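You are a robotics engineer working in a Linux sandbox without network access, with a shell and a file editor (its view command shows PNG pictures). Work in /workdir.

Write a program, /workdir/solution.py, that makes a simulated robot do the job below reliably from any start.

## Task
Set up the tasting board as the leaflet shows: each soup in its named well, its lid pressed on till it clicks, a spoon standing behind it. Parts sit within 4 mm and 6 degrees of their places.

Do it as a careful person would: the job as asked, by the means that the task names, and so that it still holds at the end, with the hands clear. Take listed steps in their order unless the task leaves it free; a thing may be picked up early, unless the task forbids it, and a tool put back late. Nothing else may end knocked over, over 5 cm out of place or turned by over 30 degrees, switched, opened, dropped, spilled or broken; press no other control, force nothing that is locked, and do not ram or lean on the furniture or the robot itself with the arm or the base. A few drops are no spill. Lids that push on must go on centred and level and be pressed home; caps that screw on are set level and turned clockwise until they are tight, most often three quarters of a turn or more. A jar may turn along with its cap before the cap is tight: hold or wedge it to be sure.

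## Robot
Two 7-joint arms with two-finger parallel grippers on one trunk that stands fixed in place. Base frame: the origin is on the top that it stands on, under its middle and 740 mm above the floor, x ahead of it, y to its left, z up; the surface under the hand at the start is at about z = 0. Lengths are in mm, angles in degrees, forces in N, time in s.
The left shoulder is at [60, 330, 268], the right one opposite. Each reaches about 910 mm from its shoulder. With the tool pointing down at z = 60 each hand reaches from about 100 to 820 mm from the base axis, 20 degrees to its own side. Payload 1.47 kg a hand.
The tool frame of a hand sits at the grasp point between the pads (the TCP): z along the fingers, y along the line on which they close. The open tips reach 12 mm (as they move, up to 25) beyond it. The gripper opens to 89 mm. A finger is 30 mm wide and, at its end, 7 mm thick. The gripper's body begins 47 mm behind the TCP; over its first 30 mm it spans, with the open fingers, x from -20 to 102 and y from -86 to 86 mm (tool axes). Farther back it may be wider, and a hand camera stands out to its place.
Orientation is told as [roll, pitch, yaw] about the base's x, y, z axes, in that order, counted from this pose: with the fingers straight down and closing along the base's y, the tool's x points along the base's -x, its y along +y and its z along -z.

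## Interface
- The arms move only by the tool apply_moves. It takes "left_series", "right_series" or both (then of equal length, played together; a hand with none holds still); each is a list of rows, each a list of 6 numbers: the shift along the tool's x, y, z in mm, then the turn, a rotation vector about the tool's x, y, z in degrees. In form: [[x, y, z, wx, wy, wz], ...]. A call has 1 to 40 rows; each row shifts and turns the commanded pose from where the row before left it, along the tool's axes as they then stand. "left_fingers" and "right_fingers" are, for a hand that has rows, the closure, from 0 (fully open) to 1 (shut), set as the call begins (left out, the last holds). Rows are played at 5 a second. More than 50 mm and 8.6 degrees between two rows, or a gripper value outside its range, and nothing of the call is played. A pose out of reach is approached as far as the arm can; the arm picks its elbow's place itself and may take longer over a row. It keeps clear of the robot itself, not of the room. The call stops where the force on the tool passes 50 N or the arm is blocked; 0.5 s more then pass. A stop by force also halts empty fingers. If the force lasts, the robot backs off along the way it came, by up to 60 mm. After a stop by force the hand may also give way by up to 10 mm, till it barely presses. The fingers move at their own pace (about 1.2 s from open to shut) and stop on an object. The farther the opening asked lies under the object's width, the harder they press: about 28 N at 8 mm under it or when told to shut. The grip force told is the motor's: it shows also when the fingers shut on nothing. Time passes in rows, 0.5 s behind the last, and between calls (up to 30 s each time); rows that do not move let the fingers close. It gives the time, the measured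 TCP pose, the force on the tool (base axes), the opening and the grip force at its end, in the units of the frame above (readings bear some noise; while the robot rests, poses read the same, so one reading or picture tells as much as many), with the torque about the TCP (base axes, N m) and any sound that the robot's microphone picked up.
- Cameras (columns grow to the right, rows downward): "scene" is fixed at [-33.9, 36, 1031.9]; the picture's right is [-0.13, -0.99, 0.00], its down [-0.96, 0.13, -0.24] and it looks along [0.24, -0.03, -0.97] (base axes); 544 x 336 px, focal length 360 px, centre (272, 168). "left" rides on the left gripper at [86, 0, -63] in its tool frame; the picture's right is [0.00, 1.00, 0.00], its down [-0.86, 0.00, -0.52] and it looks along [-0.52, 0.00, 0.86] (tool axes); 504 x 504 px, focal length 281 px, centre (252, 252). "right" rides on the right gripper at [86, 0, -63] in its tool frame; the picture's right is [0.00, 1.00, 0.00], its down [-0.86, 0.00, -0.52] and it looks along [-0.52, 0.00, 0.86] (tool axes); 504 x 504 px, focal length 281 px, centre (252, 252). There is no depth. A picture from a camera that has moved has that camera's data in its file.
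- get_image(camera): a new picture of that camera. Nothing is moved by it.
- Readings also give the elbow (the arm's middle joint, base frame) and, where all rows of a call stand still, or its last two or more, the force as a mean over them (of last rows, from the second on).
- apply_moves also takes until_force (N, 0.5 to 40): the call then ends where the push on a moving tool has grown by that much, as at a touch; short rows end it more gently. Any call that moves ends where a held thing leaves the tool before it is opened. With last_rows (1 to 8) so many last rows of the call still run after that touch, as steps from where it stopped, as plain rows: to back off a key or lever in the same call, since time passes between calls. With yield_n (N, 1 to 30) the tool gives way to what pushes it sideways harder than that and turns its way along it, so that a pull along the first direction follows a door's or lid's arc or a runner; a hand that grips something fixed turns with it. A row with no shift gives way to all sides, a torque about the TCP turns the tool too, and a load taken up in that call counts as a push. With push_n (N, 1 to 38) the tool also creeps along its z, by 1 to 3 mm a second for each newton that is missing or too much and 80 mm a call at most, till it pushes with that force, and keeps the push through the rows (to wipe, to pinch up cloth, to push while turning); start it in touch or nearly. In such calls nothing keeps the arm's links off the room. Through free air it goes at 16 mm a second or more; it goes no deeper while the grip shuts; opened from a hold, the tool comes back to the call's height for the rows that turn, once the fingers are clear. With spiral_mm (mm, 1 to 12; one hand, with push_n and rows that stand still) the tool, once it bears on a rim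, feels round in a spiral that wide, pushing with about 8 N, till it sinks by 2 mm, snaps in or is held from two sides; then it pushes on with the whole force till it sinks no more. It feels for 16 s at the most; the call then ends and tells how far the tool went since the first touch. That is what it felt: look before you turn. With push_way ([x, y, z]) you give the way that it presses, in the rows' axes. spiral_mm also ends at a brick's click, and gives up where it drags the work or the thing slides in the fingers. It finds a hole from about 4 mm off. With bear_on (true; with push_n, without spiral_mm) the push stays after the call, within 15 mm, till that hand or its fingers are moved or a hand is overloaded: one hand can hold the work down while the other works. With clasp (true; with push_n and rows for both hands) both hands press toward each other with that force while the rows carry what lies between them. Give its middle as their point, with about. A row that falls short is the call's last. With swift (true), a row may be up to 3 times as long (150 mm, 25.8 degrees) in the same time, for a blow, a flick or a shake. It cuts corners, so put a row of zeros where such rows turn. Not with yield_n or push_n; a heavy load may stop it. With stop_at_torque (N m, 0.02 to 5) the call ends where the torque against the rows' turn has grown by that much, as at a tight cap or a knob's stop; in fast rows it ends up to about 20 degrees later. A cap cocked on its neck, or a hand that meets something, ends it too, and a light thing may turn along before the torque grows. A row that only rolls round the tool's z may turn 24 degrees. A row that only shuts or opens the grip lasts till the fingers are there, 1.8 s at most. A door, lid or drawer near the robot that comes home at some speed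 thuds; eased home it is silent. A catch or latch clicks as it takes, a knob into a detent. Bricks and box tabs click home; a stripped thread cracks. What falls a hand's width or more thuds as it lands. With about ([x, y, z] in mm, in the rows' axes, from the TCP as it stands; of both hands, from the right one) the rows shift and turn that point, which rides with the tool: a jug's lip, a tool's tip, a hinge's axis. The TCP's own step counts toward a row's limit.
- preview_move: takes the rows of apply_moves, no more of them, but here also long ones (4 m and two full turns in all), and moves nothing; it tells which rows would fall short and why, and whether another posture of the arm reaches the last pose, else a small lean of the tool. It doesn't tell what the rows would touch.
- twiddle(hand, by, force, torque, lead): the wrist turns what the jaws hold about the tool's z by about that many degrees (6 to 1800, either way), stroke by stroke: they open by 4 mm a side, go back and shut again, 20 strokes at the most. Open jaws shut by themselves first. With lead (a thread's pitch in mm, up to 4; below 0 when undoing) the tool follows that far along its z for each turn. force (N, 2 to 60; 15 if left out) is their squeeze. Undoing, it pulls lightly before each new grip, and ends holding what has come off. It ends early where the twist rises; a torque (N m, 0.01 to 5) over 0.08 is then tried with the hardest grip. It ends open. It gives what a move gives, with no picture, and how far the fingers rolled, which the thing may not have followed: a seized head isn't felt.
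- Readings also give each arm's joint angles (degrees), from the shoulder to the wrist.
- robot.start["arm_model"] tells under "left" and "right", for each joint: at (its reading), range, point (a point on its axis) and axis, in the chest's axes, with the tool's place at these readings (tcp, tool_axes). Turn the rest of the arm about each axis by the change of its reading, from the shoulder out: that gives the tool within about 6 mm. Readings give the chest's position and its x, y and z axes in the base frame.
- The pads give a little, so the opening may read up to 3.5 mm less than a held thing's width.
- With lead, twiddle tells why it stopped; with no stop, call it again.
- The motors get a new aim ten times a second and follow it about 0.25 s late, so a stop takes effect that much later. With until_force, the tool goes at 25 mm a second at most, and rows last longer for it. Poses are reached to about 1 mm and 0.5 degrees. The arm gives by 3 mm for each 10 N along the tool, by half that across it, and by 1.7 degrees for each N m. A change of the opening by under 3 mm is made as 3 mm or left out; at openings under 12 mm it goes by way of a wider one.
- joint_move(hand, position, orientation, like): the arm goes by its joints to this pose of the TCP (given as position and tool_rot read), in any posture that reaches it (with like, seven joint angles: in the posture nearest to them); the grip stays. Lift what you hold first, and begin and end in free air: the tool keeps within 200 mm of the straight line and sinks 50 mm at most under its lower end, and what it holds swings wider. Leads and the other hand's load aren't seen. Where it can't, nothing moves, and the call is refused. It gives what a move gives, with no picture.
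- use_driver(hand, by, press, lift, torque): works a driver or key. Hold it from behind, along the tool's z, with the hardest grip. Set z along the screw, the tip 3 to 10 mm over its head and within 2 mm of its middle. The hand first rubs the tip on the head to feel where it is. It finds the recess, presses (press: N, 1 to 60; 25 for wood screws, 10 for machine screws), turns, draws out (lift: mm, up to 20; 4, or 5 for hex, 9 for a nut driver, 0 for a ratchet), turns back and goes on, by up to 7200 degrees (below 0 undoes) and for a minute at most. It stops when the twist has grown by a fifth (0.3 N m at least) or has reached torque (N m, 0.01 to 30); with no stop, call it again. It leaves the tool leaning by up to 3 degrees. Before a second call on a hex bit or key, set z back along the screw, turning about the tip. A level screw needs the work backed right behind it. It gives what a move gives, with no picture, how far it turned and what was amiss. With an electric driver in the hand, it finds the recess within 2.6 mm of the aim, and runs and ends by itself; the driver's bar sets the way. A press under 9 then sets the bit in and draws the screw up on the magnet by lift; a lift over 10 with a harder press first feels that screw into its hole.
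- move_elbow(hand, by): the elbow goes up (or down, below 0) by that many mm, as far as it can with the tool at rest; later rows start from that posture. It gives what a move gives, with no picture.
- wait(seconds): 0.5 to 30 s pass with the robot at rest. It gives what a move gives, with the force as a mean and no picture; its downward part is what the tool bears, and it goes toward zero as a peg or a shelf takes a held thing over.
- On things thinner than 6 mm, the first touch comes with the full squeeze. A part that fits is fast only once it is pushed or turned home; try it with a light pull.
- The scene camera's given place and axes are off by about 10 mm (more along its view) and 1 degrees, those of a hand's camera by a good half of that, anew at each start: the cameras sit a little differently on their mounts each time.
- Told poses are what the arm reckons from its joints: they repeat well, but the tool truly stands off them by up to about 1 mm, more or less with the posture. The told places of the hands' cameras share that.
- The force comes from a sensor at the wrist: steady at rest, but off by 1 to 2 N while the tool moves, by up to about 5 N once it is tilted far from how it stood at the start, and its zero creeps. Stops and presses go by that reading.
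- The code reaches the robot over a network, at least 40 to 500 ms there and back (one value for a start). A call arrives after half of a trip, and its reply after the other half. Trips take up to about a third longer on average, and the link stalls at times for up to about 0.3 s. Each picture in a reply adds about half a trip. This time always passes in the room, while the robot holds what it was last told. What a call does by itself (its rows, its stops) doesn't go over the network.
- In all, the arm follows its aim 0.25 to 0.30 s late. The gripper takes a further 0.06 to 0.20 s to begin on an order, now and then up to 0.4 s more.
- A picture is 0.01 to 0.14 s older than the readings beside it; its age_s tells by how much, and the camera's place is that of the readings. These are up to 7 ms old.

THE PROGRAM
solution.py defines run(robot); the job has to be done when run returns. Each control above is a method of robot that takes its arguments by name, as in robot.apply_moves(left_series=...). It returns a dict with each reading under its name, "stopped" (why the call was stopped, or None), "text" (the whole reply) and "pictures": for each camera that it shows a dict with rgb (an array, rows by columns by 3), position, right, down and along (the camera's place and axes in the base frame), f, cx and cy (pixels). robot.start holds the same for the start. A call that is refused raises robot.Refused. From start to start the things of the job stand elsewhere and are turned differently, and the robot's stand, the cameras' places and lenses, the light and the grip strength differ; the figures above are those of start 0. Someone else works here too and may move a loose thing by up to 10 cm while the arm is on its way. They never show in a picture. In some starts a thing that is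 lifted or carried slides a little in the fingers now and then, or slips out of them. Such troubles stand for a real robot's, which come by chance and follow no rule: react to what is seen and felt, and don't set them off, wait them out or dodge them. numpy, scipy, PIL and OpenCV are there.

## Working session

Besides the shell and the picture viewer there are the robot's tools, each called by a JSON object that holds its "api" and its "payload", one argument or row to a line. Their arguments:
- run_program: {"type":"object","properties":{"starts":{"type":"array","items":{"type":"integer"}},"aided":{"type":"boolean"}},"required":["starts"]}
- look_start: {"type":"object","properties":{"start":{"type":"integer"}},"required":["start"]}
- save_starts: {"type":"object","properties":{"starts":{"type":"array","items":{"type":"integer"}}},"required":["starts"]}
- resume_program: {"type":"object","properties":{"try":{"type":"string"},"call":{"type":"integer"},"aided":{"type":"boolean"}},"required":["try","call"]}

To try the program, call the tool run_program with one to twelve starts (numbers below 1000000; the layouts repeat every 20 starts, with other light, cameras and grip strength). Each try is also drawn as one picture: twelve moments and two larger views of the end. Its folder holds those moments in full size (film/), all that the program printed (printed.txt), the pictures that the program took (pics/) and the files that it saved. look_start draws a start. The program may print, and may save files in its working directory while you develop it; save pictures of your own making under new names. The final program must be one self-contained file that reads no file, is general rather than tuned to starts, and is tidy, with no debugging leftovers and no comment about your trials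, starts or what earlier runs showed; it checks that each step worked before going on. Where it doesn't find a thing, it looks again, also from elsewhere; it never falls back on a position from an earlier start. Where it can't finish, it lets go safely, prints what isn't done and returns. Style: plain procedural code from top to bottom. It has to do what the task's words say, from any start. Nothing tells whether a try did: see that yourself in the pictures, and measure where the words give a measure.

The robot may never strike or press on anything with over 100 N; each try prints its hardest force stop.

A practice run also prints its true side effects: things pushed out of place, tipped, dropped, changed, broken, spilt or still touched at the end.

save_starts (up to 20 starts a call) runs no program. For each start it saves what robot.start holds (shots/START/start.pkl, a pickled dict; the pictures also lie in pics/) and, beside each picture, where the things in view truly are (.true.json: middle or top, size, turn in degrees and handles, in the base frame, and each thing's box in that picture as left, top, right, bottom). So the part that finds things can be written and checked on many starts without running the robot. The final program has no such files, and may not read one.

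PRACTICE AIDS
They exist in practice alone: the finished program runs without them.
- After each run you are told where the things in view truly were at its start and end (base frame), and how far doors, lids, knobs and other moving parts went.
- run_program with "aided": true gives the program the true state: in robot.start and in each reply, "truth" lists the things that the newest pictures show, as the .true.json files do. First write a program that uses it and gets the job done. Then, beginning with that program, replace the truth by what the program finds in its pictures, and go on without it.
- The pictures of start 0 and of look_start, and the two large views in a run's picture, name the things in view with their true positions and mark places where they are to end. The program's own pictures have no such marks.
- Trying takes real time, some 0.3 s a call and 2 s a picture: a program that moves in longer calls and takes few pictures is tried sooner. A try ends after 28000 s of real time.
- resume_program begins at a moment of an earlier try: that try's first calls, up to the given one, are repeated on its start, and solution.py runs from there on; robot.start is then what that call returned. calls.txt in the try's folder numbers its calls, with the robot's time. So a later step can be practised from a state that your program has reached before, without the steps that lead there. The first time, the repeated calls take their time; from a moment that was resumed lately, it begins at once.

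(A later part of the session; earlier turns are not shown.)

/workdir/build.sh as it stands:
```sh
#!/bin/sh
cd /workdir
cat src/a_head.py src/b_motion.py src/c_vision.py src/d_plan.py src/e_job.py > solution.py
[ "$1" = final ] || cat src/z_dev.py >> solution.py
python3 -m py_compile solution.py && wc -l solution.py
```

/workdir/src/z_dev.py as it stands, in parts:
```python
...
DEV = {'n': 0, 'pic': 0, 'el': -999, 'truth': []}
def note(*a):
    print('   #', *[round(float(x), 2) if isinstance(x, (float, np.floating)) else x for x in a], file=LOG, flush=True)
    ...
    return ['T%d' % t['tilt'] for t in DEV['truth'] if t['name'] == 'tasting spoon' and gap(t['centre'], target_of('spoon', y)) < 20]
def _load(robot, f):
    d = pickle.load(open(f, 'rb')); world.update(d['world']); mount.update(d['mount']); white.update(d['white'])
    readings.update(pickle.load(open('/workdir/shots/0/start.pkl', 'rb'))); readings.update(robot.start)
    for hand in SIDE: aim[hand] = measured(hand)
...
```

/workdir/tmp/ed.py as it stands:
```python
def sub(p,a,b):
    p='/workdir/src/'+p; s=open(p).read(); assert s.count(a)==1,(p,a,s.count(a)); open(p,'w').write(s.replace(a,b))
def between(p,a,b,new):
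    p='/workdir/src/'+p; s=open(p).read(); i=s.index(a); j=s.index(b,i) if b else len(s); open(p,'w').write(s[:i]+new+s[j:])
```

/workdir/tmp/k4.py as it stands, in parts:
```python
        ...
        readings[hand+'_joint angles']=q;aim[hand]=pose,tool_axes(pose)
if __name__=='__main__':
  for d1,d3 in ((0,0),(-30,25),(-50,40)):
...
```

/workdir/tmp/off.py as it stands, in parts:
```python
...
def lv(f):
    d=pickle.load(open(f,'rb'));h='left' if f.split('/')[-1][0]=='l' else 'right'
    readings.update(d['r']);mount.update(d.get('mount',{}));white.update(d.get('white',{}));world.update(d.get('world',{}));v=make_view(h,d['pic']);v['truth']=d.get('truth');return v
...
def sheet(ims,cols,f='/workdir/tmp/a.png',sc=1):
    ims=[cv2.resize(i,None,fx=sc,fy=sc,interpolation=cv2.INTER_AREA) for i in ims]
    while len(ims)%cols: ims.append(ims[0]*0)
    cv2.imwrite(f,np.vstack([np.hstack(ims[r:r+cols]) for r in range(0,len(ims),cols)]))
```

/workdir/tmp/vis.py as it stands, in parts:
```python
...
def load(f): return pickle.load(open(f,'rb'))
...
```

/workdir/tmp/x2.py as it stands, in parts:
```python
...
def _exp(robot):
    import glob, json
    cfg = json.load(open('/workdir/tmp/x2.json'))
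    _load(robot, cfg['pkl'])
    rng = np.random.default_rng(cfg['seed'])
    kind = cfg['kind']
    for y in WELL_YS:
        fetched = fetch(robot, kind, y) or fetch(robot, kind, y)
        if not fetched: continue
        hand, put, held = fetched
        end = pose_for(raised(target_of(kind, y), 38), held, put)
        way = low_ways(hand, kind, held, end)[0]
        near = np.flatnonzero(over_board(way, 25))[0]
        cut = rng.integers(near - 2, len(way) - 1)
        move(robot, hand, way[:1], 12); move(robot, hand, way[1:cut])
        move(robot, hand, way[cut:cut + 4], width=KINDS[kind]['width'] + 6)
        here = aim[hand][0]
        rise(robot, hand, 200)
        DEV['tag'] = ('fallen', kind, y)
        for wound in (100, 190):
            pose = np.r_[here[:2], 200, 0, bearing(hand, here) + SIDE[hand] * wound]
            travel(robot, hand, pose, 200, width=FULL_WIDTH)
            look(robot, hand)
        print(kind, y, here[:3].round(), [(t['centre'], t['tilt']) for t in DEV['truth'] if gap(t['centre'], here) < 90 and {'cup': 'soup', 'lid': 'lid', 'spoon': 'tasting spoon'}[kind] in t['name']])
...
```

{"api": "resume_program", "payload": {
  "try": "016_start10",
  "call": 104,
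  "aided": true
}}

```text
start 10: the program ran to its end; ended at 313 s after 81 calls; force stops 0; side effects: none; picture: runs/017_start10/film.png
truly, at the start (base frame, mm): tomato soup sample middle [162.0, 59.0, 23.0], turned -99.0 degrees; split pea soup sample middle [366.0, 377.0, 23.0], turned 85.0 degrees; corn soup sample middle [130.0, 207.0, 23.0], turned -89.0 degrees; black bean soup sample middle [223.0, 299.0, 23.0], turned -40.0 degrees; tasting spoon middle [492.0, -234.0, 52.0], turned -80.0 degrees; tasting spoon middle [499.0, -277.0, 52.0], turned -80.0 degrees; tasting spoon middle [506.0, -321.0, 52.0], turned -80.0 degrees; tasting spoon middle [514.0, -364.0, 52.0], turned -80.0 degrees; dome lid middle [238.0, -239.0, 9.0], turned 112.0 degrees; dome lid middle [169.0, -329.0, 9.0], turned 103.0 degrees; dome lid middle [392.0, -260.0, 9.0], turned 77.0 degrees; dome lid middle [303.0, -373.0, 9.0], turned 58.0 degrees; leaflet middle [600.0, 21.0, 133.0], turned -88.0 degrees; tasting board middle [369.0, -8.0, 12.0], turned -90.0 degrees; napkin carton middle [683.0, 292.0, 58.0], turned -92.0 degrees; spoon block middle [503.0, -299.0, 11.0], turned -80.0 degrees
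truly, at the end (base frame, mm): tomato soup sample middle [368.0, 113.0, 32.0], turned -100.0 degrees; split pea soup sample middle [368.0, 33.0, 32.0], turned 85.0 degrees; corn soup sample middle [369.0, -47.0, 32.0], turned -89.0 degrees; black bean soup sample middle [368.0, -127.0, 32.0], turned -56.0 degrees; tasting spoon middle [492.0, -234.0, 52.0], turned -80.0 degrees; tasting spoon middle [499.0, -277.0, 52.0], turned -80.0 degrees; tasting spoon middle [506.0, -321.0, 52.0], turned -80.0 degrees; tasting spoon middle [514.0, -364.0, 52.0], turned -80.0 degrees; dome lid middle [342.0, -58.0, 52.0], turned 116.0 degrees; dome lid middle [367.0, -133.0, 60.0], turned 160.0 degrees; dome lid middle [286.0, -41.0, 22.0], turned 65.0 degrees; dome lid middle [337.0, 95.0, 48.0], turned 63.0 degrees; tasting board middle [369.0, -8.0, 12.0], turned -90.0 degrees; leaflet middle [600.0, 21.0, 133.0], turned -88.0 degrees; spoon block middle [503.0, -299.0, 11.0], turned -80.0 degrees; spoon carton middle [683.0, -308.0, 58.0], turned -88.0 degrees
lid 120 [354. 105.  95.] [([337.0, 95.0, 48.0], 41)]
lid 40 [313. -60.  95.] [([285.0, -110.0, 22.0], 29)]
lid -40 [370. -44. 122.] [([342.0, -58.0, 52.0], 67), ([286.0, -41.0, 22.0], 30)]
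lid -120 [ 370. -124.  122.] [([342.0, -58.0, 52.0], 67), ([367.0, -133.0, 60.0], 10)]
elbow 257 done 4
```

```bash
cd /workdir && cat > tmp/res.py <<'E'
# res.py run "marker" "kw" : registers a resume point (keyed by robot time); prints the call number
import sys,re,json,os
run,mark=sys.argv[1:3];n=0;pk=None
L=open(run+'/log.txt').read().split('\n')
i=[k for k,l in enumerate(L) if l.startswith(mark)][0]
for l in L[:i]:
    m=re.match(r'(\d+) ([lr]) (\w+)',l)
    if m: n=int(m[1])
for l in L[i:]:
    m=re.match(r'(\d+) ([lr]) PIC',l)
    if m: pk=f'/workdir/{run}/{m[2]}{int(m[1]):03d}.pkl';break
t=float(open(run+'/calls.txt').read().split('\n')[n-1].split()[1])
cfg=dict(pkl=pk,t=t,**eval('dict(%s)'%(sys.argv[3] if len(sys.argv)>3 else '')))
F='/workdir/tmp/resume.json';all_=[c for c in (json.load(open(F)) if os.path.exists(F) else []) if c['pkl']!=pk]
json.dump(all_+[cfg],open(F,'w'));print(run.split('/')[-1],n,cfg)
E
python3 - <<'E'
import sys;sys.path.insert(0,'tmp')
from ed import *
sub('z_dev.py','''def _load(robot, f):
    d = pickle.load(open(f, 'rb'));''','''def _load(robot):
    import json
    cfg = min(json.load(open('/workdir/tmp/resume.json')), key=lambda c: abs(c['t'] - robot.start['t']))
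    DEV['cfg'] = cfg; note(cfg, robot.start['t'])
    d = pickle.load(open(cfg['pkl'], 'rb'));''')
s=open('tmp/x2.py').read().replace("""    cfg = json.load(open('/workdir/tmp/x2.json'))
    _load(robot, cfg['pkl'])
""","    _load(robot); cfg = DEV['cfg']\n");open('tmp/x2.py','w').write(s)
E
./build.sh; cat tmp/x2.py >> solution.py
python3 tmp/res.py runs/016_start6 "== serve lid 120" "kind='lid',seed=2"
python3 tmp/res.py runs/016_start17 "== serve lid 120" "kind='lid',seed=3"
python3 tmp/res.py runs/016_start15 "== serve cup 120" "kind='cup',seed=4"
python3 tmp/res.py runs/016_start0 "== serve cup 120" "kind='cup',seed=5"
python3 tmp/res.py runs/016_start10 "== serve spoon 120" "kind='spoon',seed=6"
python3 tmp/res.py runs/016_start15 "== serve spoon 120" "kind='spoon',seed=7"
```

```text
1125 solution.py
016_start6 104 {'pkl': '/workdir/runs/016_start6/r107.pkl', 't': 192.2, 'kind': 'lid', 'seed': 2}
016_start17 99 {'pkl': '/workdir/runs/016_start17/r104.pkl', 't': 147.5, 'kind': 'lid', 'seed': 3}
016_start15 31 {'pkl': '/workdir/runs/016_start15/l034.pkl', 't': 59.1, 'kind': 'cup', 'seed': 4}
016_start0 28 {'pkl': '/workdir/runs/016_start0/l031.pkl', 't': 49.4, 'kind': 'cup', 'seed': 5}
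016_start10 207 {'pkl': '/workdir/runs/016_start10/r210.pkl', 't': 328.5, 'kind': 'spoon', 'seed': 6}
016_start15 204 {'pkl': '/workdir/runs/016_start15/r207.pkl', 't': 307.7, 'kind': 'spoon', 'seed': 7}
```

{"api": "resume_program", "payload": {
  "try": "016_start6",
  "call": 104,
  "aided": true
}}

```text
start 6: the program ran to its end; ended at 330 s after 69 calls; force stops 0; side effects: none; picture: runs/018_start6/film.png
truly, at the start (base frame, mm): tomato soup sample middle [446.0, 307.0, 23.0], turned -106.0 degrees; corn soup sample middle [310.0, 271.0, 23.0], turned 78.0 degrees; black bean soup sample middle [523.0, 197.0, 23.0], turned -88.0 degrees; tasting spoon middle [529.0, -161.0, 52.0], turned -91.0 degrees; tasting spoon middle [529.0, -205.0, 52.0], turned -91.0 degrees; tasting spoon middle [528.0, -249.0, 52.0], turned -91.0 degrees; tasting spoon middle [527.0, -293.0, 52.0], turned -91.0 degrees; dome lid middle [244.0, -130.0, 9.0], turned 73.0 degrees; dome lid middle [188.0, -242.0, 9.0], turned -94.0 degrees; dome lid middle [393.0, -125.0, 9.0], turned 69.0 degrees; dome lid middle [365.0, -217.0, 9.0], turned 65.0 degrees; spoon block middle [528.0, -227.0, 11.0], turned -91.0 degrees; tasting board middle [419.0, 92.0, 12.0], turned -90.0 degrees; leaflet middle [674.0, 87.0, 133.0], turned -93.0 degrees; spoon carton middle [733.0, -208.0, 58.0], turned -88.0 degrees; spoon carton middle [727.0, -268.0, 58.0], turned -92.0 degrees
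truly, at the end (base frame, mm): tomato soup sample middle [418.0, 212.0, 32.0], turned -46.0 degrees; split pea soup sample middle [418.0, 132.0, 32.0], turned 126.0 degrees; corn soup sample middle [417.0, 52.0, 32.0], turned 78.0 degrees; black bean soup sample middle [418.0, -28.0, 32.0], turned -133.0 degrees; tasting spoon middle [529.0, -161.0, 52.0], turned -91.0 degrees; tasting spoon middle [529.0, -205.0, 52.0], turned -91.0 degrees; tasting spoon middle [528.0, -249.0, 52.0], turned -91.0 degrees; tasting spoon middle [527.0, -293.0, 52.0], turned -91.0 degrees; dome lid middle [388.0, 213.0, 52.0], turned 84.0 degrees; dome lid middle [412.0, -105.0, 9.0], turned -52.0 degrees; dome lid middle [323.0, -25.0, 9.0], turned 67.0 degrees; dome lid middle [313.0, 56.0, 9.0], turned 62.0 degrees; tasting board middle [419.0, 92.0, 12.0], turned -90.0 degrees; spoon block middle [528.0, -227.0, 11.0], turned -91.0 degrees; leaflet middle [674.0, 87.0, 133.0], turned -93.0 degrees; spoon carton middle [733.0, -208.0, 58.0], turned -88.0 degrees
lid 120 [418. 210. 120.] [([388.0, 213.0, 52.0], 57)]
lid 40 [377. 108.  96.] [([313.0, 56.0, 9.0], 0)]
lid -40 [357.   2.  96.] [([323.0, -25.0, 9.0], 0), ([313.0, 56.0, 9.0], 0)]
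lid -120 [418. -40.  99.] [([412.0, -105.0, 9.0], 0)]
elbow 150 done 4
```

{"api": "resume_program", "payload": {
  "try": "016_start17",
  "call": 99,
  "aided": true
}}

```text
start 17: the program ran to its end; ended at 262 s after 70 calls; force stops 0; side effects: none; picture: runs/019_start17/film.png
truly, at the start (base frame, mm): tomato soup sample middle [238.0, -45.0, 23.0], turned 85.0 degrees; split pea soup sample middle [411.0, 242.0, 23.0], turned 90.0 degrees; corn soup sample middle [178.0, 95.0, 23.0], turned 55.0 degrees; black bean soup sample middle [130.0, 224.0, 23.0], turned -91.0 degrees; tasting spoon middle [439.0, -267.0, 52.0], turned -86.0 degrees; tasting spoon middle [443.0, -311.0, 52.0], turned -86.0 degrees; tasting spoon middle [446.0, -355.0, 52.0], turned -86.0 degrees; tasting spoon middle [450.0, -399.0, 52.0], turned -86.0 degrees; dome lid middle [191.0, -242.0, 9.0], turned 89.0 degrees; dome lid middle [204.0, -349.0, 9.0], turned 126.0 degrees; dome lid middle [254.0, -142.0, 9.0], turned 101.0 degrees; dome lid middle [348.0, -302.0, 9.0], turned 87.0 degrees; leaflet middle [598.0, -11.0, 133.0], turned -90.0 degrees; tasting board middle [369.0, -8.0, 12.0], turned -90.0 degrees; spoon block middle [445.0, -333.0, 11.0], turned -86.0 degrees; napkin carton middle [683.0, 292.0, 58.0], turned -92.0 degrees
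truly, at the end (base frame, mm): tomato soup sample middle [367.0, 112.0, 32.0], turned 115.0 degrees; split pea soup sample middle [368.0, 33.0, 32.0], turned 91.0 degrees; corn soup sample middle [368.0, -48.0, 32.0], turned 56.0 degrees; black bean soup sample middle [368.0, -128.0, 32.0], turned -89.0 degrees; tasting spoon middle [439.0, -267.0, 52.0], turned -86.0 degrees; tasting spoon middle [443.0, -311.0, 52.0], turned -86.0 degrees; tasting spoon middle [446.0, -355.0, 52.0], turned -86.0 degrees; tasting spoon middle [450.0, -399.0, 52.0], turned -86.0 degrees; dome lid middle [265.0, -62.0, 9.0], turned 120.0 degrees; dome lid middle [345.0, -208.0, 18.0], turned 171.0 degrees; dome lid middle [339.0, 103.0, 51.0], turned 29.0 degrees; dome lid middle [310.0, -223.0, 9.0], turned 77.0 degrees; tasting board middle [369.0, -8.0, 12.0], turned -90.0 degrees; spoon block middle [445.0, -333.0, 11.0], turned -86.0 degrees; leaflet middle [598.0, -11.0, 133.0], turned -90.0 degrees; spoon carton middle [683.0, -308.0, 58.0], turned -88.0 degrees
lid 120 [369. 112. 119.] [([339.0, 103.0, 51.0], 54)]
lid 40 [ 279. -158.   66.] [([310.0, -222.0, 9.0], 0)]
lid -40 [322. -53.  99.] [([265.0, -62.0, 9.0], 0)]
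lid -120 [ 360. -154.   99.] [([345.0, -208.0, 18.0], 20), ([310.0, -223.0, 9.0], 0)]
elbow 255 done 4
```

{"api": "resume_program", "payload": {
  "try": "016_start15",
  "call": 31,
  "aided": true
}}

```text
start 15: the program ran to its end; ended at 169 s after 64 calls; force stops 0; side effects: none; picture: runs/020_start15/film.png
truly, at the start (base frame, mm): tomato soup sample middle [207.0, 201.0, 23.0], turned 150.0 degrees; split pea soup sample middle [391.0, 155.0, 23.0], turned 166.0 degrees; corn soup sample middle [382.0, 270.0, 23.0], turned -105.0 degrees; black bean soup sample middle [176.0, -48.0, 23.0], turned 65.0 degrees; tasting spoon middle [459.0, -330.0, 52.0], turned -93.0 degrees; tasting spoon middle [457.0, -374.0, 52.0], turned -93.0 degrees; tasting spoon middle [455.0, -418.0, 52.0], turned -93.0 degrees; tasting spoon middle [453.0, -462.0, 52.0], turned -93.0 degrees; dome lid middle [184.0, -271.0, 9.0], turned 69.0 degrees; dome lid middle [270.0, -270.0, 9.0], turned 94.0 degrees; dome lid middle [353.0, -302.0, 9.0], turned 92.0 degrees; dome lid middle [315.0, -429.0, 9.0], turned 111.0 degrees; spoon block middle [456.0, -396.0, 11.0], turned -93.0 degrees; leaflet middle [619.0, -55.0, 133.0], turned -94.0 degrees; spoon carton middle [677.0, -478.0, 58.0], turned -89.0 degrees; spoon carton middle [677.0, -418.0, 58.0], turned -91.0 degrees
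truly, at the end (base frame, mm): tomato soup sample middle [332.0, -105.0, 46.0], turned -154.0 degrees; split pea soup sample middle [314.0, -7.0, 44.0], turned 102.0 degrees; corn soup sample middle [375.0, -98.0, 46.0], turned -101.0 degrees; black bean soup sample middle [312.0, -169.0, 46.0], turned -22.0 degrees; tasting spoon middle [459.0, -330.0, 52.0], turned -93.0 degrees; tasting spoon middle [457.0, -374.0, 52.0], turned -93.0 degrees; tasting spoon middle [455.0, -418.0, 52.0], turned -93.0 degrees; tasting spoon middle [453.0, -462.0, 52.0], turned -93.0 degrees; dome lid middle [184.0, -271.0, 9.0], turned 69.0 degrees; dome lid middle [257.0, -275.0, 9.0], turned 80.0 degrees; dome lid middle [352.0, -318.0, 9.0], turned 100.0 degrees; dome lid middle [315.0, -429.0, 9.0], turned 111.0 degrees; tasting board middle [344.0, -125.0, 12.0], turned -88.0 degrees; leaflet middle [619.0, -55.0, 133.0], turned -94.0 degrees; spoon block middle [456.0, -396.0, 11.0], turned -93.0 degrees; spoon carton middle [683.0, -358.0, 58.0], turned -88.0 degrees
cup 120 [368.  63.  92.] [([371.0, 59.0, 38.0], 51)]
cup 40 [368. -18.  92.] [([363.0, -11.0, 42.0], 93), ([368.0, 66.0, 38.0], 53)]
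cup -40 [369. -97.  92.] [([332.0, -105.0, 46.0], 180), ([375.0, -98.0, 46.0], 0)]
cup -120 [ 354. -173.   78.] [([332.0, -105.0, 46.0], 180), ([375.0, -98.0, 46.0], 0), ([312.0, -169.0, 46.0], 0)]
elbow 394 done 0
```

{"api": "resume_program", "payload": {
  "try": "016_start0",
  "call": 28,
  "aided": true
}}

```text
start 0: the program ran to its end; ended at 171 s after 64 calls; force stops 0; side effects: none; picture: runs/021_start0/film.png
truly, at the start (base frame, mm): tomato soup sample middle [446.0, 288.0, 23.0], turned 51.0 degrees; split pea soup sample middle [230.0, 331.0, 23.0], turned 7.0 degrees; corn soup sample middle [131.0, 73.0, 23.0], turned -131.0 degrees; black bean soup sample middle [147.0, 239.0, 23.0], turned 91.0 degrees; tasting spoon middle [403.0, -268.0, 52.0], turned -96.0 degrees; tasting spoon middle [398.0, -312.0, 52.0], turned -96.0 degrees; tasting spoon middle [394.0, -356.0, 52.0], turned -96.0 degrees; tasting spoon middle [389.0, -399.0, 52.0], turned -96.0 degrees; dome lid middle [164.0, -241.0, 9.0], turned 83.0 degrees; dome lid middle [213.0, -355.0, 9.0], turned 88.0 degrees; dome lid middle [263.0, -228.0, 9.0], turned 61.0 degrees; dome lid middle [299.0, -376.0, 9.0], turned 91.0 degrees; leaflet middle [553.0, 10.0, 133.0], turned -96.0 degrees; spoon block middle [396.0, -334.0, 11.0], turned -96.0 degrees; tasting board middle [319.0, -8.0, 12.0], turned -90.0 degrees; spoon carton middle [633.0, -308.0, 58.0], turned -88.0 degrees
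truly, at the end (base frame, mm): tomato soup sample middle [318.0, 107.0, 37.0], turned 50.0 degrees; split pea soup sample middle [297.0, 36.0, 46.0], turned -1.0 degrees; corn soup sample middle [167.0, 17.0, 21.0], turned -124.0 degrees; black bean soup sample middle [302.0, -124.0, 46.0], turned -63.0 degrees; tasting spoon middle [403.0, -268.0, 52.0], turned -96.0 degrees; tasting spoon middle [398.0, -312.0, 52.0], turned -96.0 degrees; tasting spoon middle [394.0, -356.0, 52.0], turned -96.0 degrees; tasting spoon middle [389.0, -399.0, 52.0], turned -96.0 degrees; dome lid middle [164.0, -241.0, 9.0], turned 83.0 degrees; dome lid middle [213.0, -355.0, 9.0], turned 88.0 degrees; dome lid middle [263.0, -228.0, 9.0], turned 61.0 degrees; dome lid middle [299.0, -376.0, 9.0], turned 91.0 degrees; tasting board middle [319.0, -8.0, 12.0], turned -90.0 degrees; spoon block middle [396.0, -334.0, 11.0], turned -96.0 degrees; leaflet middle [553.0, 10.0, 133.0], turned -96.0 degrees; spoon carton middle [627.0, -428.0, 58.0], turned -89.0 degrees
cup 120 [318. 113.  91.] [([318.0, 107.0, 37.0], 47)]
cup 40 [318.  33.  92.] [([318.0, 107.0, 37.0], 47), ([297.0, 36.0, 46.0], 0)]
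cup -40 [245. -23.  79.] [([297.0, 36.0, 46.0], 0), ([167.0, 17.0, 22.0], 81)]
cup -120 [ 317. -127.   94.] [([302.0, -124.0, 46.0], 0)]
elbow 360 done 0
```

{"api": "resume_program", "payload": {
  "try": "016_start10",
  "call": 207,
  "aided": true
}}

```text
start 10: the program ran to its end; ended at 453 s after 64 calls; force stops 0; side effects: none; picture: runs/022_start10/film.png
truly, at the start (base frame, mm): tomato soup sample middle [162.0, 59.0, 23.0], turned -99.0 degrees; split pea soup sample middle [366.0, 377.0, 23.0], turned 85.0 degrees; corn soup sample middle [130.0, 207.0, 23.0], turned -89.0 degrees; black bean soup sample middle [223.0, 299.0, 23.0], turned -40.0 degrees; tasting spoon middle [492.0, -234.0, 52.0], turned -80.0 degrees; tasting spoon middle [499.0, -277.0, 52.0], turned -80.0 degrees; tasting spoon middle [506.0, -321.0, 52.0], turned -80.0 degrees; tasting spoon middle [514.0, -364.0, 52.0], turned -80.0 degrees; dome lid middle [238.0, -239.0, 9.0], turned 112.0 degrees; dome lid middle [169.0, -329.0, 9.0], turned 103.0 degrees; dome lid middle [392.0, -260.0, 9.0], turned 77.0 degrees; dome lid middle [303.0, -373.0, 9.0], turned 58.0 degrees; leaflet middle [600.0, 21.0, 133.0], turned -88.0 degrees; tasting board middle [369.0, -8.0, 12.0], turned -90.0 degrees; napkin carton middle [683.0, 292.0, 58.0], turned -92.0 degrees; spoon block middle [503.0, -299.0, 11.0], turned -80.0 degrees
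truly, at the end (base frame, mm): tomato soup sample middle [368.0, 113.0, 32.0], turned -99.0 degrees; split pea soup sample middle [369.0, 33.0, 32.0], turned 85.0 degrees; corn soup sample middle [369.0, -47.0, 32.0], turned -90.0 degrees; black bean soup sample middle [368.0, -127.0, 32.0], turned -55.0 degrees; tasting spoon middle [459.0, 65.0, 16.0], turned 77.0 degrees; tasting spoon middle [497.0, -2.0, 3.0], turned -178.0 degrees; tasting spoon middle [460.0, -138.0, 3.0], turned -153.0 degrees; tasting spoon middle [466.0, 63.0, 3.0], turned -7.0 degrees; dome lid middle [369.0, -47.0, 57.0], turned 141.0 degrees; dome lid middle [368.0, -127.0, 57.0], turned -178.0 degrees; dome lid middle [369.0, 33.0, 57.0], turned 78.0 degrees; dome lid middle [368.0, 113.0, 57.0], turned 57.0 degrees; tasting board middle [369.0, -8.0, 12.0], turned -90.0 degrees; leaflet middle [600.0, 21.0, 133.0], turned -88.0 degrees; spoon block middle [503.0, -299.0, 11.0], turned -80.0 degrees; spoon carton middle [677.0, -368.0, 58.0], turned -91.0 degrees
spoon 120 [432.  67. 105.] [([464.0, 62.0, 3.0], 90)]
spoon 40 [418.  33. 120.] [([459.0, 65.0, 16.0], 72), ([466.0, 63.0, 3.0], 90)]
spoon -40 [419. -47. 120.] []
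spoon -120 [ 419. -127.  105.] [([460.0, -138.0, 3.0], 90)]
elbow 259 done 8
```

{"api": "resume_program", "payload": {
  "try": "016_start15",
  "call": 204,
  "aided": true
}}

```text
start 15: the program ran to its end; ended at 415 s after 64 calls; force stops 0; side effects: none; picture: runs/023_start15/film.png
truly, at the start (base frame, mm): tomato soup sample middle [207.0, 201.0, 23.0], turned 150.0 degrees; split pea soup sample middle [391.0, 155.0, 23.0], turned 166.0 degrees; corn soup sample middle [382.0, 270.0, 23.0], turned -105.0 degrees; black bean soup sample middle [176.0, -48.0, 23.0], turned 65.0 degrees; tasting spoon middle [459.0, -330.0, 52.0], turned -93.0 degrees; tasting spoon middle [457.0, -374.0, 52.0], turned -93.0 degrees; tasting spoon middle [455.0, -418.0, 52.0], turned -93.0 degrees; tasting spoon middle [453.0, -462.0, 52.0], turned -93.0 degrees; dome lid middle [184.0, -271.0, 9.0], turned 69.0 degrees; dome lid middle [270.0, -270.0, 9.0], turned 94.0 degrees; dome lid middle [353.0, -302.0, 9.0], turned 92.0 degrees; dome lid middle [315.0, -429.0, 9.0], turned 111.0 degrees; spoon block middle [456.0, -396.0, 11.0], turned -93.0 degrees; leaflet middle [619.0, -55.0, 133.0], turned -94.0 degrees; spoon carton middle [677.0, -478.0, 58.0], turned -89.0 degrees; spoon carton middle [677.0, -418.0, 58.0], turned -91.0 degrees
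truly, at the end (base frame, mm): tomato soup sample middle [368.0, 63.0, 32.0], turned 150.0 degrees; split pea soup sample middle [369.0, -18.0, 32.0], turned 167.0 degrees; corn soup sample middle [369.0, -97.0, 32.0], turned -104.0 degrees; black bean soup sample middle [369.0, -177.0, 32.0], turned 64.0 degrees; tasting spoon middle [422.0, 33.0, 26.0], turned 81.0 degrees; tasting spoon middle [465.0, -33.0, 15.0], turned 102.0 degrees; tasting spoon middle [452.0, -71.0, 17.0], turned 63.0 degrees; tasting spoon middle [424.0, -153.0, 26.0], turned 180.0 degrees; dome lid middle [369.0, -177.0, 57.0], turned 114.0 degrees; dome lid middle [369.0, -97.0, 57.0], turned 138.0 degrees; dome lid middle [369.0, -18.0, 57.0], turned 77.0 degrees; dome lid middle [368.0, 63.0, 57.0], turned 110.0 degrees; tasting board middle [369.0, -58.0, 12.0], turned -90.0 degrees; leaflet middle [619.0, -55.0, 133.0], turned -94.0 degrees; spoon block middle [456.0, -396.0, 11.0], turned -93.0 degrees; spoon carton middle [677.0, -418.0, 58.0], turned -91.0 degrees
spoon 120 [418.  63. 120.] [([422.0, 34.0, 26.0], 90)]
spoon 40 [418. -17. 120.] [([422.0, 34.0, 26.0], 90), ([451.0, -42.0, 17.0], 71)]
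spoon -40 [418. -98. 120.] [([465.0, -33.0, 15.0], 74), ([452.0, -71.0, 17.0], 71)]
spoon -120 [ 418. -177.  121.] [([424.0, -153.0, 26.0], 90)]
elbow 331 done 8
```

```bash
cd /workdir && cat > tmp/f1.py <<'E'
import sys;sys.path.insert(0,'tmp')
from off import *
def fallen(kind):
    out=[]
    for f in sorted(glob.glob('/workdir/runs/0[12]*/[lr]*.pkl')):
        if int(f.split('/')[-2][:3])<17: continue
        d=pickle.load(open(f,'rb'))
        if d['tag'] and d['tag'][:2]==('fallen',kind): out.append(f)
    return out
if __name__=='__main__':
    for kind in ('lid','cup','spoon'):
        F=fallen(kind);print(kind,len(F))
        ims=[]
        for f in F[::2]:
            im=np.ascontiguousarray(lv(f)['rgb'].astype(np.uint8)[20:360,82:422,::-1]);cv2.putText(im,f[14:],(3,14),0,.45,(0,255,255),1);ims.append(im)
        sheet(ims,4,f'tmp/{kind}.png')
E
python3 tmp/f1.py
```

```text
lid 24
cup 16
spoon 16
```

```bash
cd /workdir && ./build.sh && wc -l src/*.py && cat src/a_head.py src/b_motion.py
```

```text
1125 solution.py
   75 src/a_head.py
  188 src/b_motion.py
  287 src/c_vision.py
  130 src/d_plan.py
   26 src/dev0.py
   45 src/dev1.py
   20 src/dev2.py
  387 src/e_job.py
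   58 src/z_dev.py
 1216 total
"""Sets up the soup tasting board: cups into their wells, lids pressed on, spoons stood behind.

Lengths are in mm and angles in degrees, in the base frame. A pose is (x, y, z, pitch, yaw).
For a hand, the pitch leans the tool about the line on which its fingers close, and the yaw
counts on past half a turn, so that it also tells how far the wrist is wound.
"""
from itertools import product

import cv2
import numpy as np
from scipy.ndimage import map_coordinates
from scipy.optimize import least_squares
from scipy.spatial.transform import Rotation

SIDE = {"left": 1, "right": -1}
OTHER = {"left": "right", "right": "left"}
SHOULDER = {"left": np.array([60.0, 330, 268]), "right": np.array([60.0, -330, 268])}
TOOL_DOWN = np.diag([-1.0, 1.0, -1.0])
FULL_WIDTH = 88.8
EASY, CRAMPED, WALL = range(3)

# The board, in its own axes: x away from the label strip, y along the row of wells.
WELL_YS = (120, 40, -40, -120)
BOARD_TOP, HOLE_X = 22.6, 50.0
TABLE_HALF, TABLE_BACK = 600, 265   # the free top, counted from the board in its middle
BLOCK_YS = (66, 22, -22, -66)
BLOCK_TOP, BLOCK_FLOOR = 22.0, 6.0
BOWL_MIDDLE, BOWL_OFFSET = 76.0, 0.9   # along a spoon from the end of its handle, and off its axis
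CARRY_HEIGHT = 32.0                 # of a carried thing's underside: enough to clear the board
SOUP_HUES = {"tomato": 15, "corn": 51, "split pea": 75}
DARK_SOUP = "black bean"

# A thing's pose is that of its marked point: a cup's rim, a lid's flange, a spoon's lower end.
# Per kind: that point's height over the thing's underside, its height where the thing belongs,
# how far the TCP stands above it in the grip, the thing's radius, the opening before the grip,
# the opening asked for, and the opening with the thing in the grip.
KINDS = {
    "cup": {"depth": 44.2, "to": 53.2, "above": 1.0, "radius": 26.0, "open": 70, "shut": 46, "width": 50},
    "lid": {"depth": 7.4, "to": 56.6, "above": 25.0, "radius": 28.4, "open": 52, "shut": 28, "width": 37},
    "spoon": {"depth": 0.0, "to": 9.0, "above": 73.0, "radius": 3.0, "open": 30, "shut": 0, "width": 6},
}

readings = {}   # the robot's latest readings
replies = []    # what the robot has told of each move
aim = {}        # per hand: the commanded pose and the commanded tool axes
mount = {}      # per hand: how its camera really sits (a shift and a turn in the camera's axes)
white = {}      # per hand: the colour that white has in its camera
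world = {}      # what was last seen of the things on the table


def turned(pose):
    return Rotation.from_euler("yz", np.asarray(pose, float)[..., 3:5], degrees=True).as_matrix()


def placed(pose, points):
    """Points given in the axes of a thing at this pose, in the base frame."""
    return np.asarray(points, float) @ turned(pose).T + pose[:3]


def gap(a, b):
    return float(np.hypot(a[0] - b[0], a[1] - b[1]))


def at_height(pose, z):
    return np.r_[pose[:2], z, pose[3:]]


def raised(pose, by):
    return pose + np.array([0, 0, by, 0, 0])


class Stuck(Exception):
    """A step cannot be done; the text tells why."""


# ---------------------------------------------------------------- moving the arms

def tool_axes(pose):
    return turned(pose) @ TOOL_DOWN


def bearing(hand, pose):
    out = np.asarray(pose)[..., :2] - SHOULDER[hand][:2]
    return np.degrees(np.arctan2(out[..., 1], out[..., 0]))


def winding(hand, pose):
    """How far the last joint is turned, from 0 at one end of its range to 360 at the other."""
    return SIDE[hand] * (np.asarray(pose)[..., 4] - bearing(hand, pose))


def arm_span(hand, poses):
    """About how far the wrist stands from the shoulder at these poses."""
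    along = tool_axes(poses)[..., 2]
    flange = poses[..., :3] - 247 * along - SHOULDER[hand]
    depth = (flange * along).sum(axis=-1)
    return np.hypot(depth, np.sqrt((flange ** 2).sum(axis=-1) - depth ** 2) - 76)


def within_reach(hand, poses):
    """Whether the arm takes these poses neither stretched, folded nor wound to its end."""
    flange = poses[..., :3] - 247 * tool_axes(poses)[..., 2]
    apart, span = np.linalg.norm((flange - SHOULDER[OTHER[hand]])[..., :2], axis=-1), arm_span(hand, poses)
    return (span > 100) & (span < 630) & (apart > 230) & (np.abs(winding(hand, poses) - 180) < 148)


def measured(hand):
    """The hand's pose as it reads, with the yaw wound as it was commanded, and its axes."""
    place, turn = np.array(readings[hand + "_position"]), readings[hand + "_tool_rot"]
    axes = Rotation.from_euler("xyz", turn, degrees=True).as_matrix()
    wound = aim[hand][0][4] if hand in aim else bearing(hand, place) + SIDE[hand] * (readings[hand + "_joint angles"][6] + 180)
    yaw = np.degrees(np.arctan2(-axes[0, 1], axes[1, 1]))
    pitch = np.degrees(np.arctan2(-axes[2, 0], axes[2, 2]))
    return np.r_[place, pitch, yaw + 360 * round((wound - yaw) / 360)], axes @ TOOL_DOWN


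def steps_along(start, waypoints, step, turn=7.5):
    """Poses from start through the waypoints, a row apart, easing in and out of each long leg."""
    poses = []
    for end in np.array(waypoints, float):
        span = max(np.linalg.norm(end[:3] - start[:3]) / step, np.hypot(*(end[3:] - start[3:])) / turn)
        pace = np.ones(max(int(np.ceil(span)), 1))
        if span > 1.5 and 8 < step <= 50:
            pace = np.r_[0.4, pace, 0.4]
        poses += [start + (end - start) * part for part in np.cumsum(pace) / pace.sum()]
        start = end
    return np.array(poses)


def rows_for(hand, poses):
    place, axes = aim[hand][0][:3], aim[hand][1]
    rows = []
    for pose in poses:
        new_axes = tool_axes(pose)
        turn = Rotation.from_matrix(axes.T @ new_axes).as_rotvec(degrees=True)
        rows.append(np.r_[axes.T @ (pose[:3] - place), turn].tolist())
        place, axes = pose[:3], new_axes
    return {hand + "_series": rows}


def arm_frames(hand, joints):
    """A point on each joint's axis, those axes, and the tool's place and axes, at these angles."""
    model, points, axes = readings["arm_model"][hand], [], []
    steps = Rotation.from_rotvec(model["axis"] * (joints - model["at"])[:, None], degrees=True).as_matrix()
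    turn, shift = np.eye(3), np.array(readings["chest position"])
    for point, axis, step in zip(np.array(model["point"]), np.array(model["axis"]), steps):
        points.append(turn @ point + shift)
        axes.append(turn @ axis)
        turn, shift = turn @ step, shift + turn @ (point - step @ point)
    return np.array(points), np.array(axes), turn @ model["tcp"] + shift, turn @ np.transpose(model["tool_axes"])


def strain(hand, waypoints):
    """Follows the arm through the waypoints as it goes with the least motion of its joints. Gives
    WALL if the elbow would near the side wall, CRAMPED if it would swing far or a joint near its end."""
    joints, worst = np.array(readings[hand + "_joint angles"], float), EASY
    for pose in steps_along(aim[hand][0], waypoints, 25):
        points, axes, place, tool = arm_frames(hand, joints)
        if points[3, 1] + 90 * abs(axes[3, 1]) > world["middle"][1] + TABLE_HALF - 70:
            return WALL
        if abs(axes[3, 2]) > 0.72 or joints[3] > 174 or np.abs(joints[[0, 2, 4]]).max() > 150:
            worst = CRAMPED
        error = np.r_[pose[:3] - place, 300 * Rotation.from_matrix(tool_axes(pose) @ tool.T).as_rotvec()]
        joints += np.degrees(np.linalg.lstsq(np.vstack([np.cross(axes, place - points).T, 300 * axes.T]), error, rcond=1e-3)[0])
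    return worst


def can_follow(robot, hand, waypoints, allowed=CRAMPED):
    """Whether the arm would get through the waypoints with no more than that strain."""
    if strain(hand, waypoints) > allowed:
        return False
    try:
        reply = robot.preview_move(**rows_for(hand, steps_along(aim[hand][0], waypoints, 300, 45)))
    except robot.Refused:
        return False
    return "fall short" not in reply["text"]


def move(robot, hand, waypoints, step=45, width=None, rest=0, **options):
    """Moves through the waypoints; returns why the arm stopped early, or None."""
    poses = steps_along(aim[hand][0], waypoints, step)
    poses = np.vstack([poses] + [poses[-1:]] * rest)
    if width is not None:
        options[hand + "_fingers"] = float(np.clip(1 - width / FULL_WIDTH, 0, 1))
    for first in range(0, len(poses), 40):
        part = poses[first:first + 40]
        reply = robot.apply_moves(**rows_for(hand, part), **options)
        readings.update(reply)
        replies.append(reply["text"])
        stopped = reply["stopped"] or ("out of reach" if "out of reach" in reply["text"] else None)
        if not stopped:
            aim[hand] = part[-1], tool_axes(part[-1])
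            continue
        nearest = part[np.argmin(np.linalg.norm(part[:, :3] - readings[hand + "_position"], axis=1))]
        nearest = at_height(nearest, readings[hand + "_position"][2])
        aim[hand] = nearest, tool_axes(nearest)
        if "row's line" not in stopped:
            aim[hand] = measured(hand)
        return stopped
    return None


def set_fingers(robot, hand, width):
    move(robot, hand, [aim[hand][0]], width=width)
    return readings[hand + "_gripper_width"]


def rise(robot, hand, z, step=30):
    """Goes straight up to that height, if the hand is lower."""
    top = at_height(aim[hand][0], z)
    for _ in range(3):
        if aim[hand][0][2] < z - 0.5:
            move(robot, hand, [top], step)


def lower(robot, hand, pose, force, step=4):
    """Goes gently down to a pose, taking out what the arm lags sideways; tells of a touch."""
    for left, pace in ((10, 5), (0, step)):
        if aim[hand][0][2] > pose[2] + left + 0.5:
            lag = np.clip(aim[hand][0][:2] - measured(hand)[0][:2], -1.5, 1.5)
            if move(robot, hand, [pose + np.r_[lag, left, 0, 0]], pace, until_force=force):
                return True
    return False


def way_between(start, pose, height):
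    """Waypoints from start to a pose, at that height or above, over the open middle of the table."""
    first, last = (at_height(place, max(place[2], height)) for place in (start, pose))
    way = [first, last, pose]
    if gap(first, last) > 90 or abs(first[4] - last[4]) > 20:
        way[1:1] = [np.r_[np.clip(place[0], 270, world["middle"][0] + 55), place[1:]] for place in (first, last)]
    return [place for place, before in zip(way, [start] + way) if np.abs(place - before).max() > 0.01] or [pose]


def travel(robot, hand, pose, height, step=45, width=None):
    """Takes an empty hand to a pose by way of that height; returns why it didn't get there, or None."""
    park(robot, OTHER[hand])
    if strain(hand, way_between(aim[hand][0], pose, height)) == WALL:
        park(robot, hand)
    way = way_between(aim[hand][0], pose, height)
    return "no room for the elbow" if strain(hand, way) == WALL else move(robot, hand, way, step, width)


def park(robot, hand):
    """Takes the hand aside and sets the elbow up; the left one leans away from the wall."""
    side, here = SIDE[hand], aim[hand][0]
    pose = np.array([350, side * max(side * world["middle"][1] + 400, 340), 330, 0, side * 90.0])
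    if np.abs(here - pose).max() < 10:
        return
    clear = np.r_[np.clip(here[0], 270, world["middle"][0] + 55), here[1], max(here[2], 260), here[3:]]
    if np.abs(clear - here).max() > 1:
        move(robot, hand, [at_height(here, max(here[2], 190)), clear])
    lean = 25 * (hand == "left")
    joints = [-side * bearing(hand, pose) - lean, -35, 0.7 * lean, 130, 0.4 * lean, 85, winding(hand, pose) - 180]
    try:
        readings.update(robot.joint_move(hand=hand, position=pose[:3].tolist(), orientation=[0.0, 0.0, pose[4]], like=joints))
        aim[hand] = pose, tool_axes(pose)
        if readings["stopped"]:
            aim[hand] = measured(hand)
    except robot.Refused:
        move(robot, hand, [pose])
```

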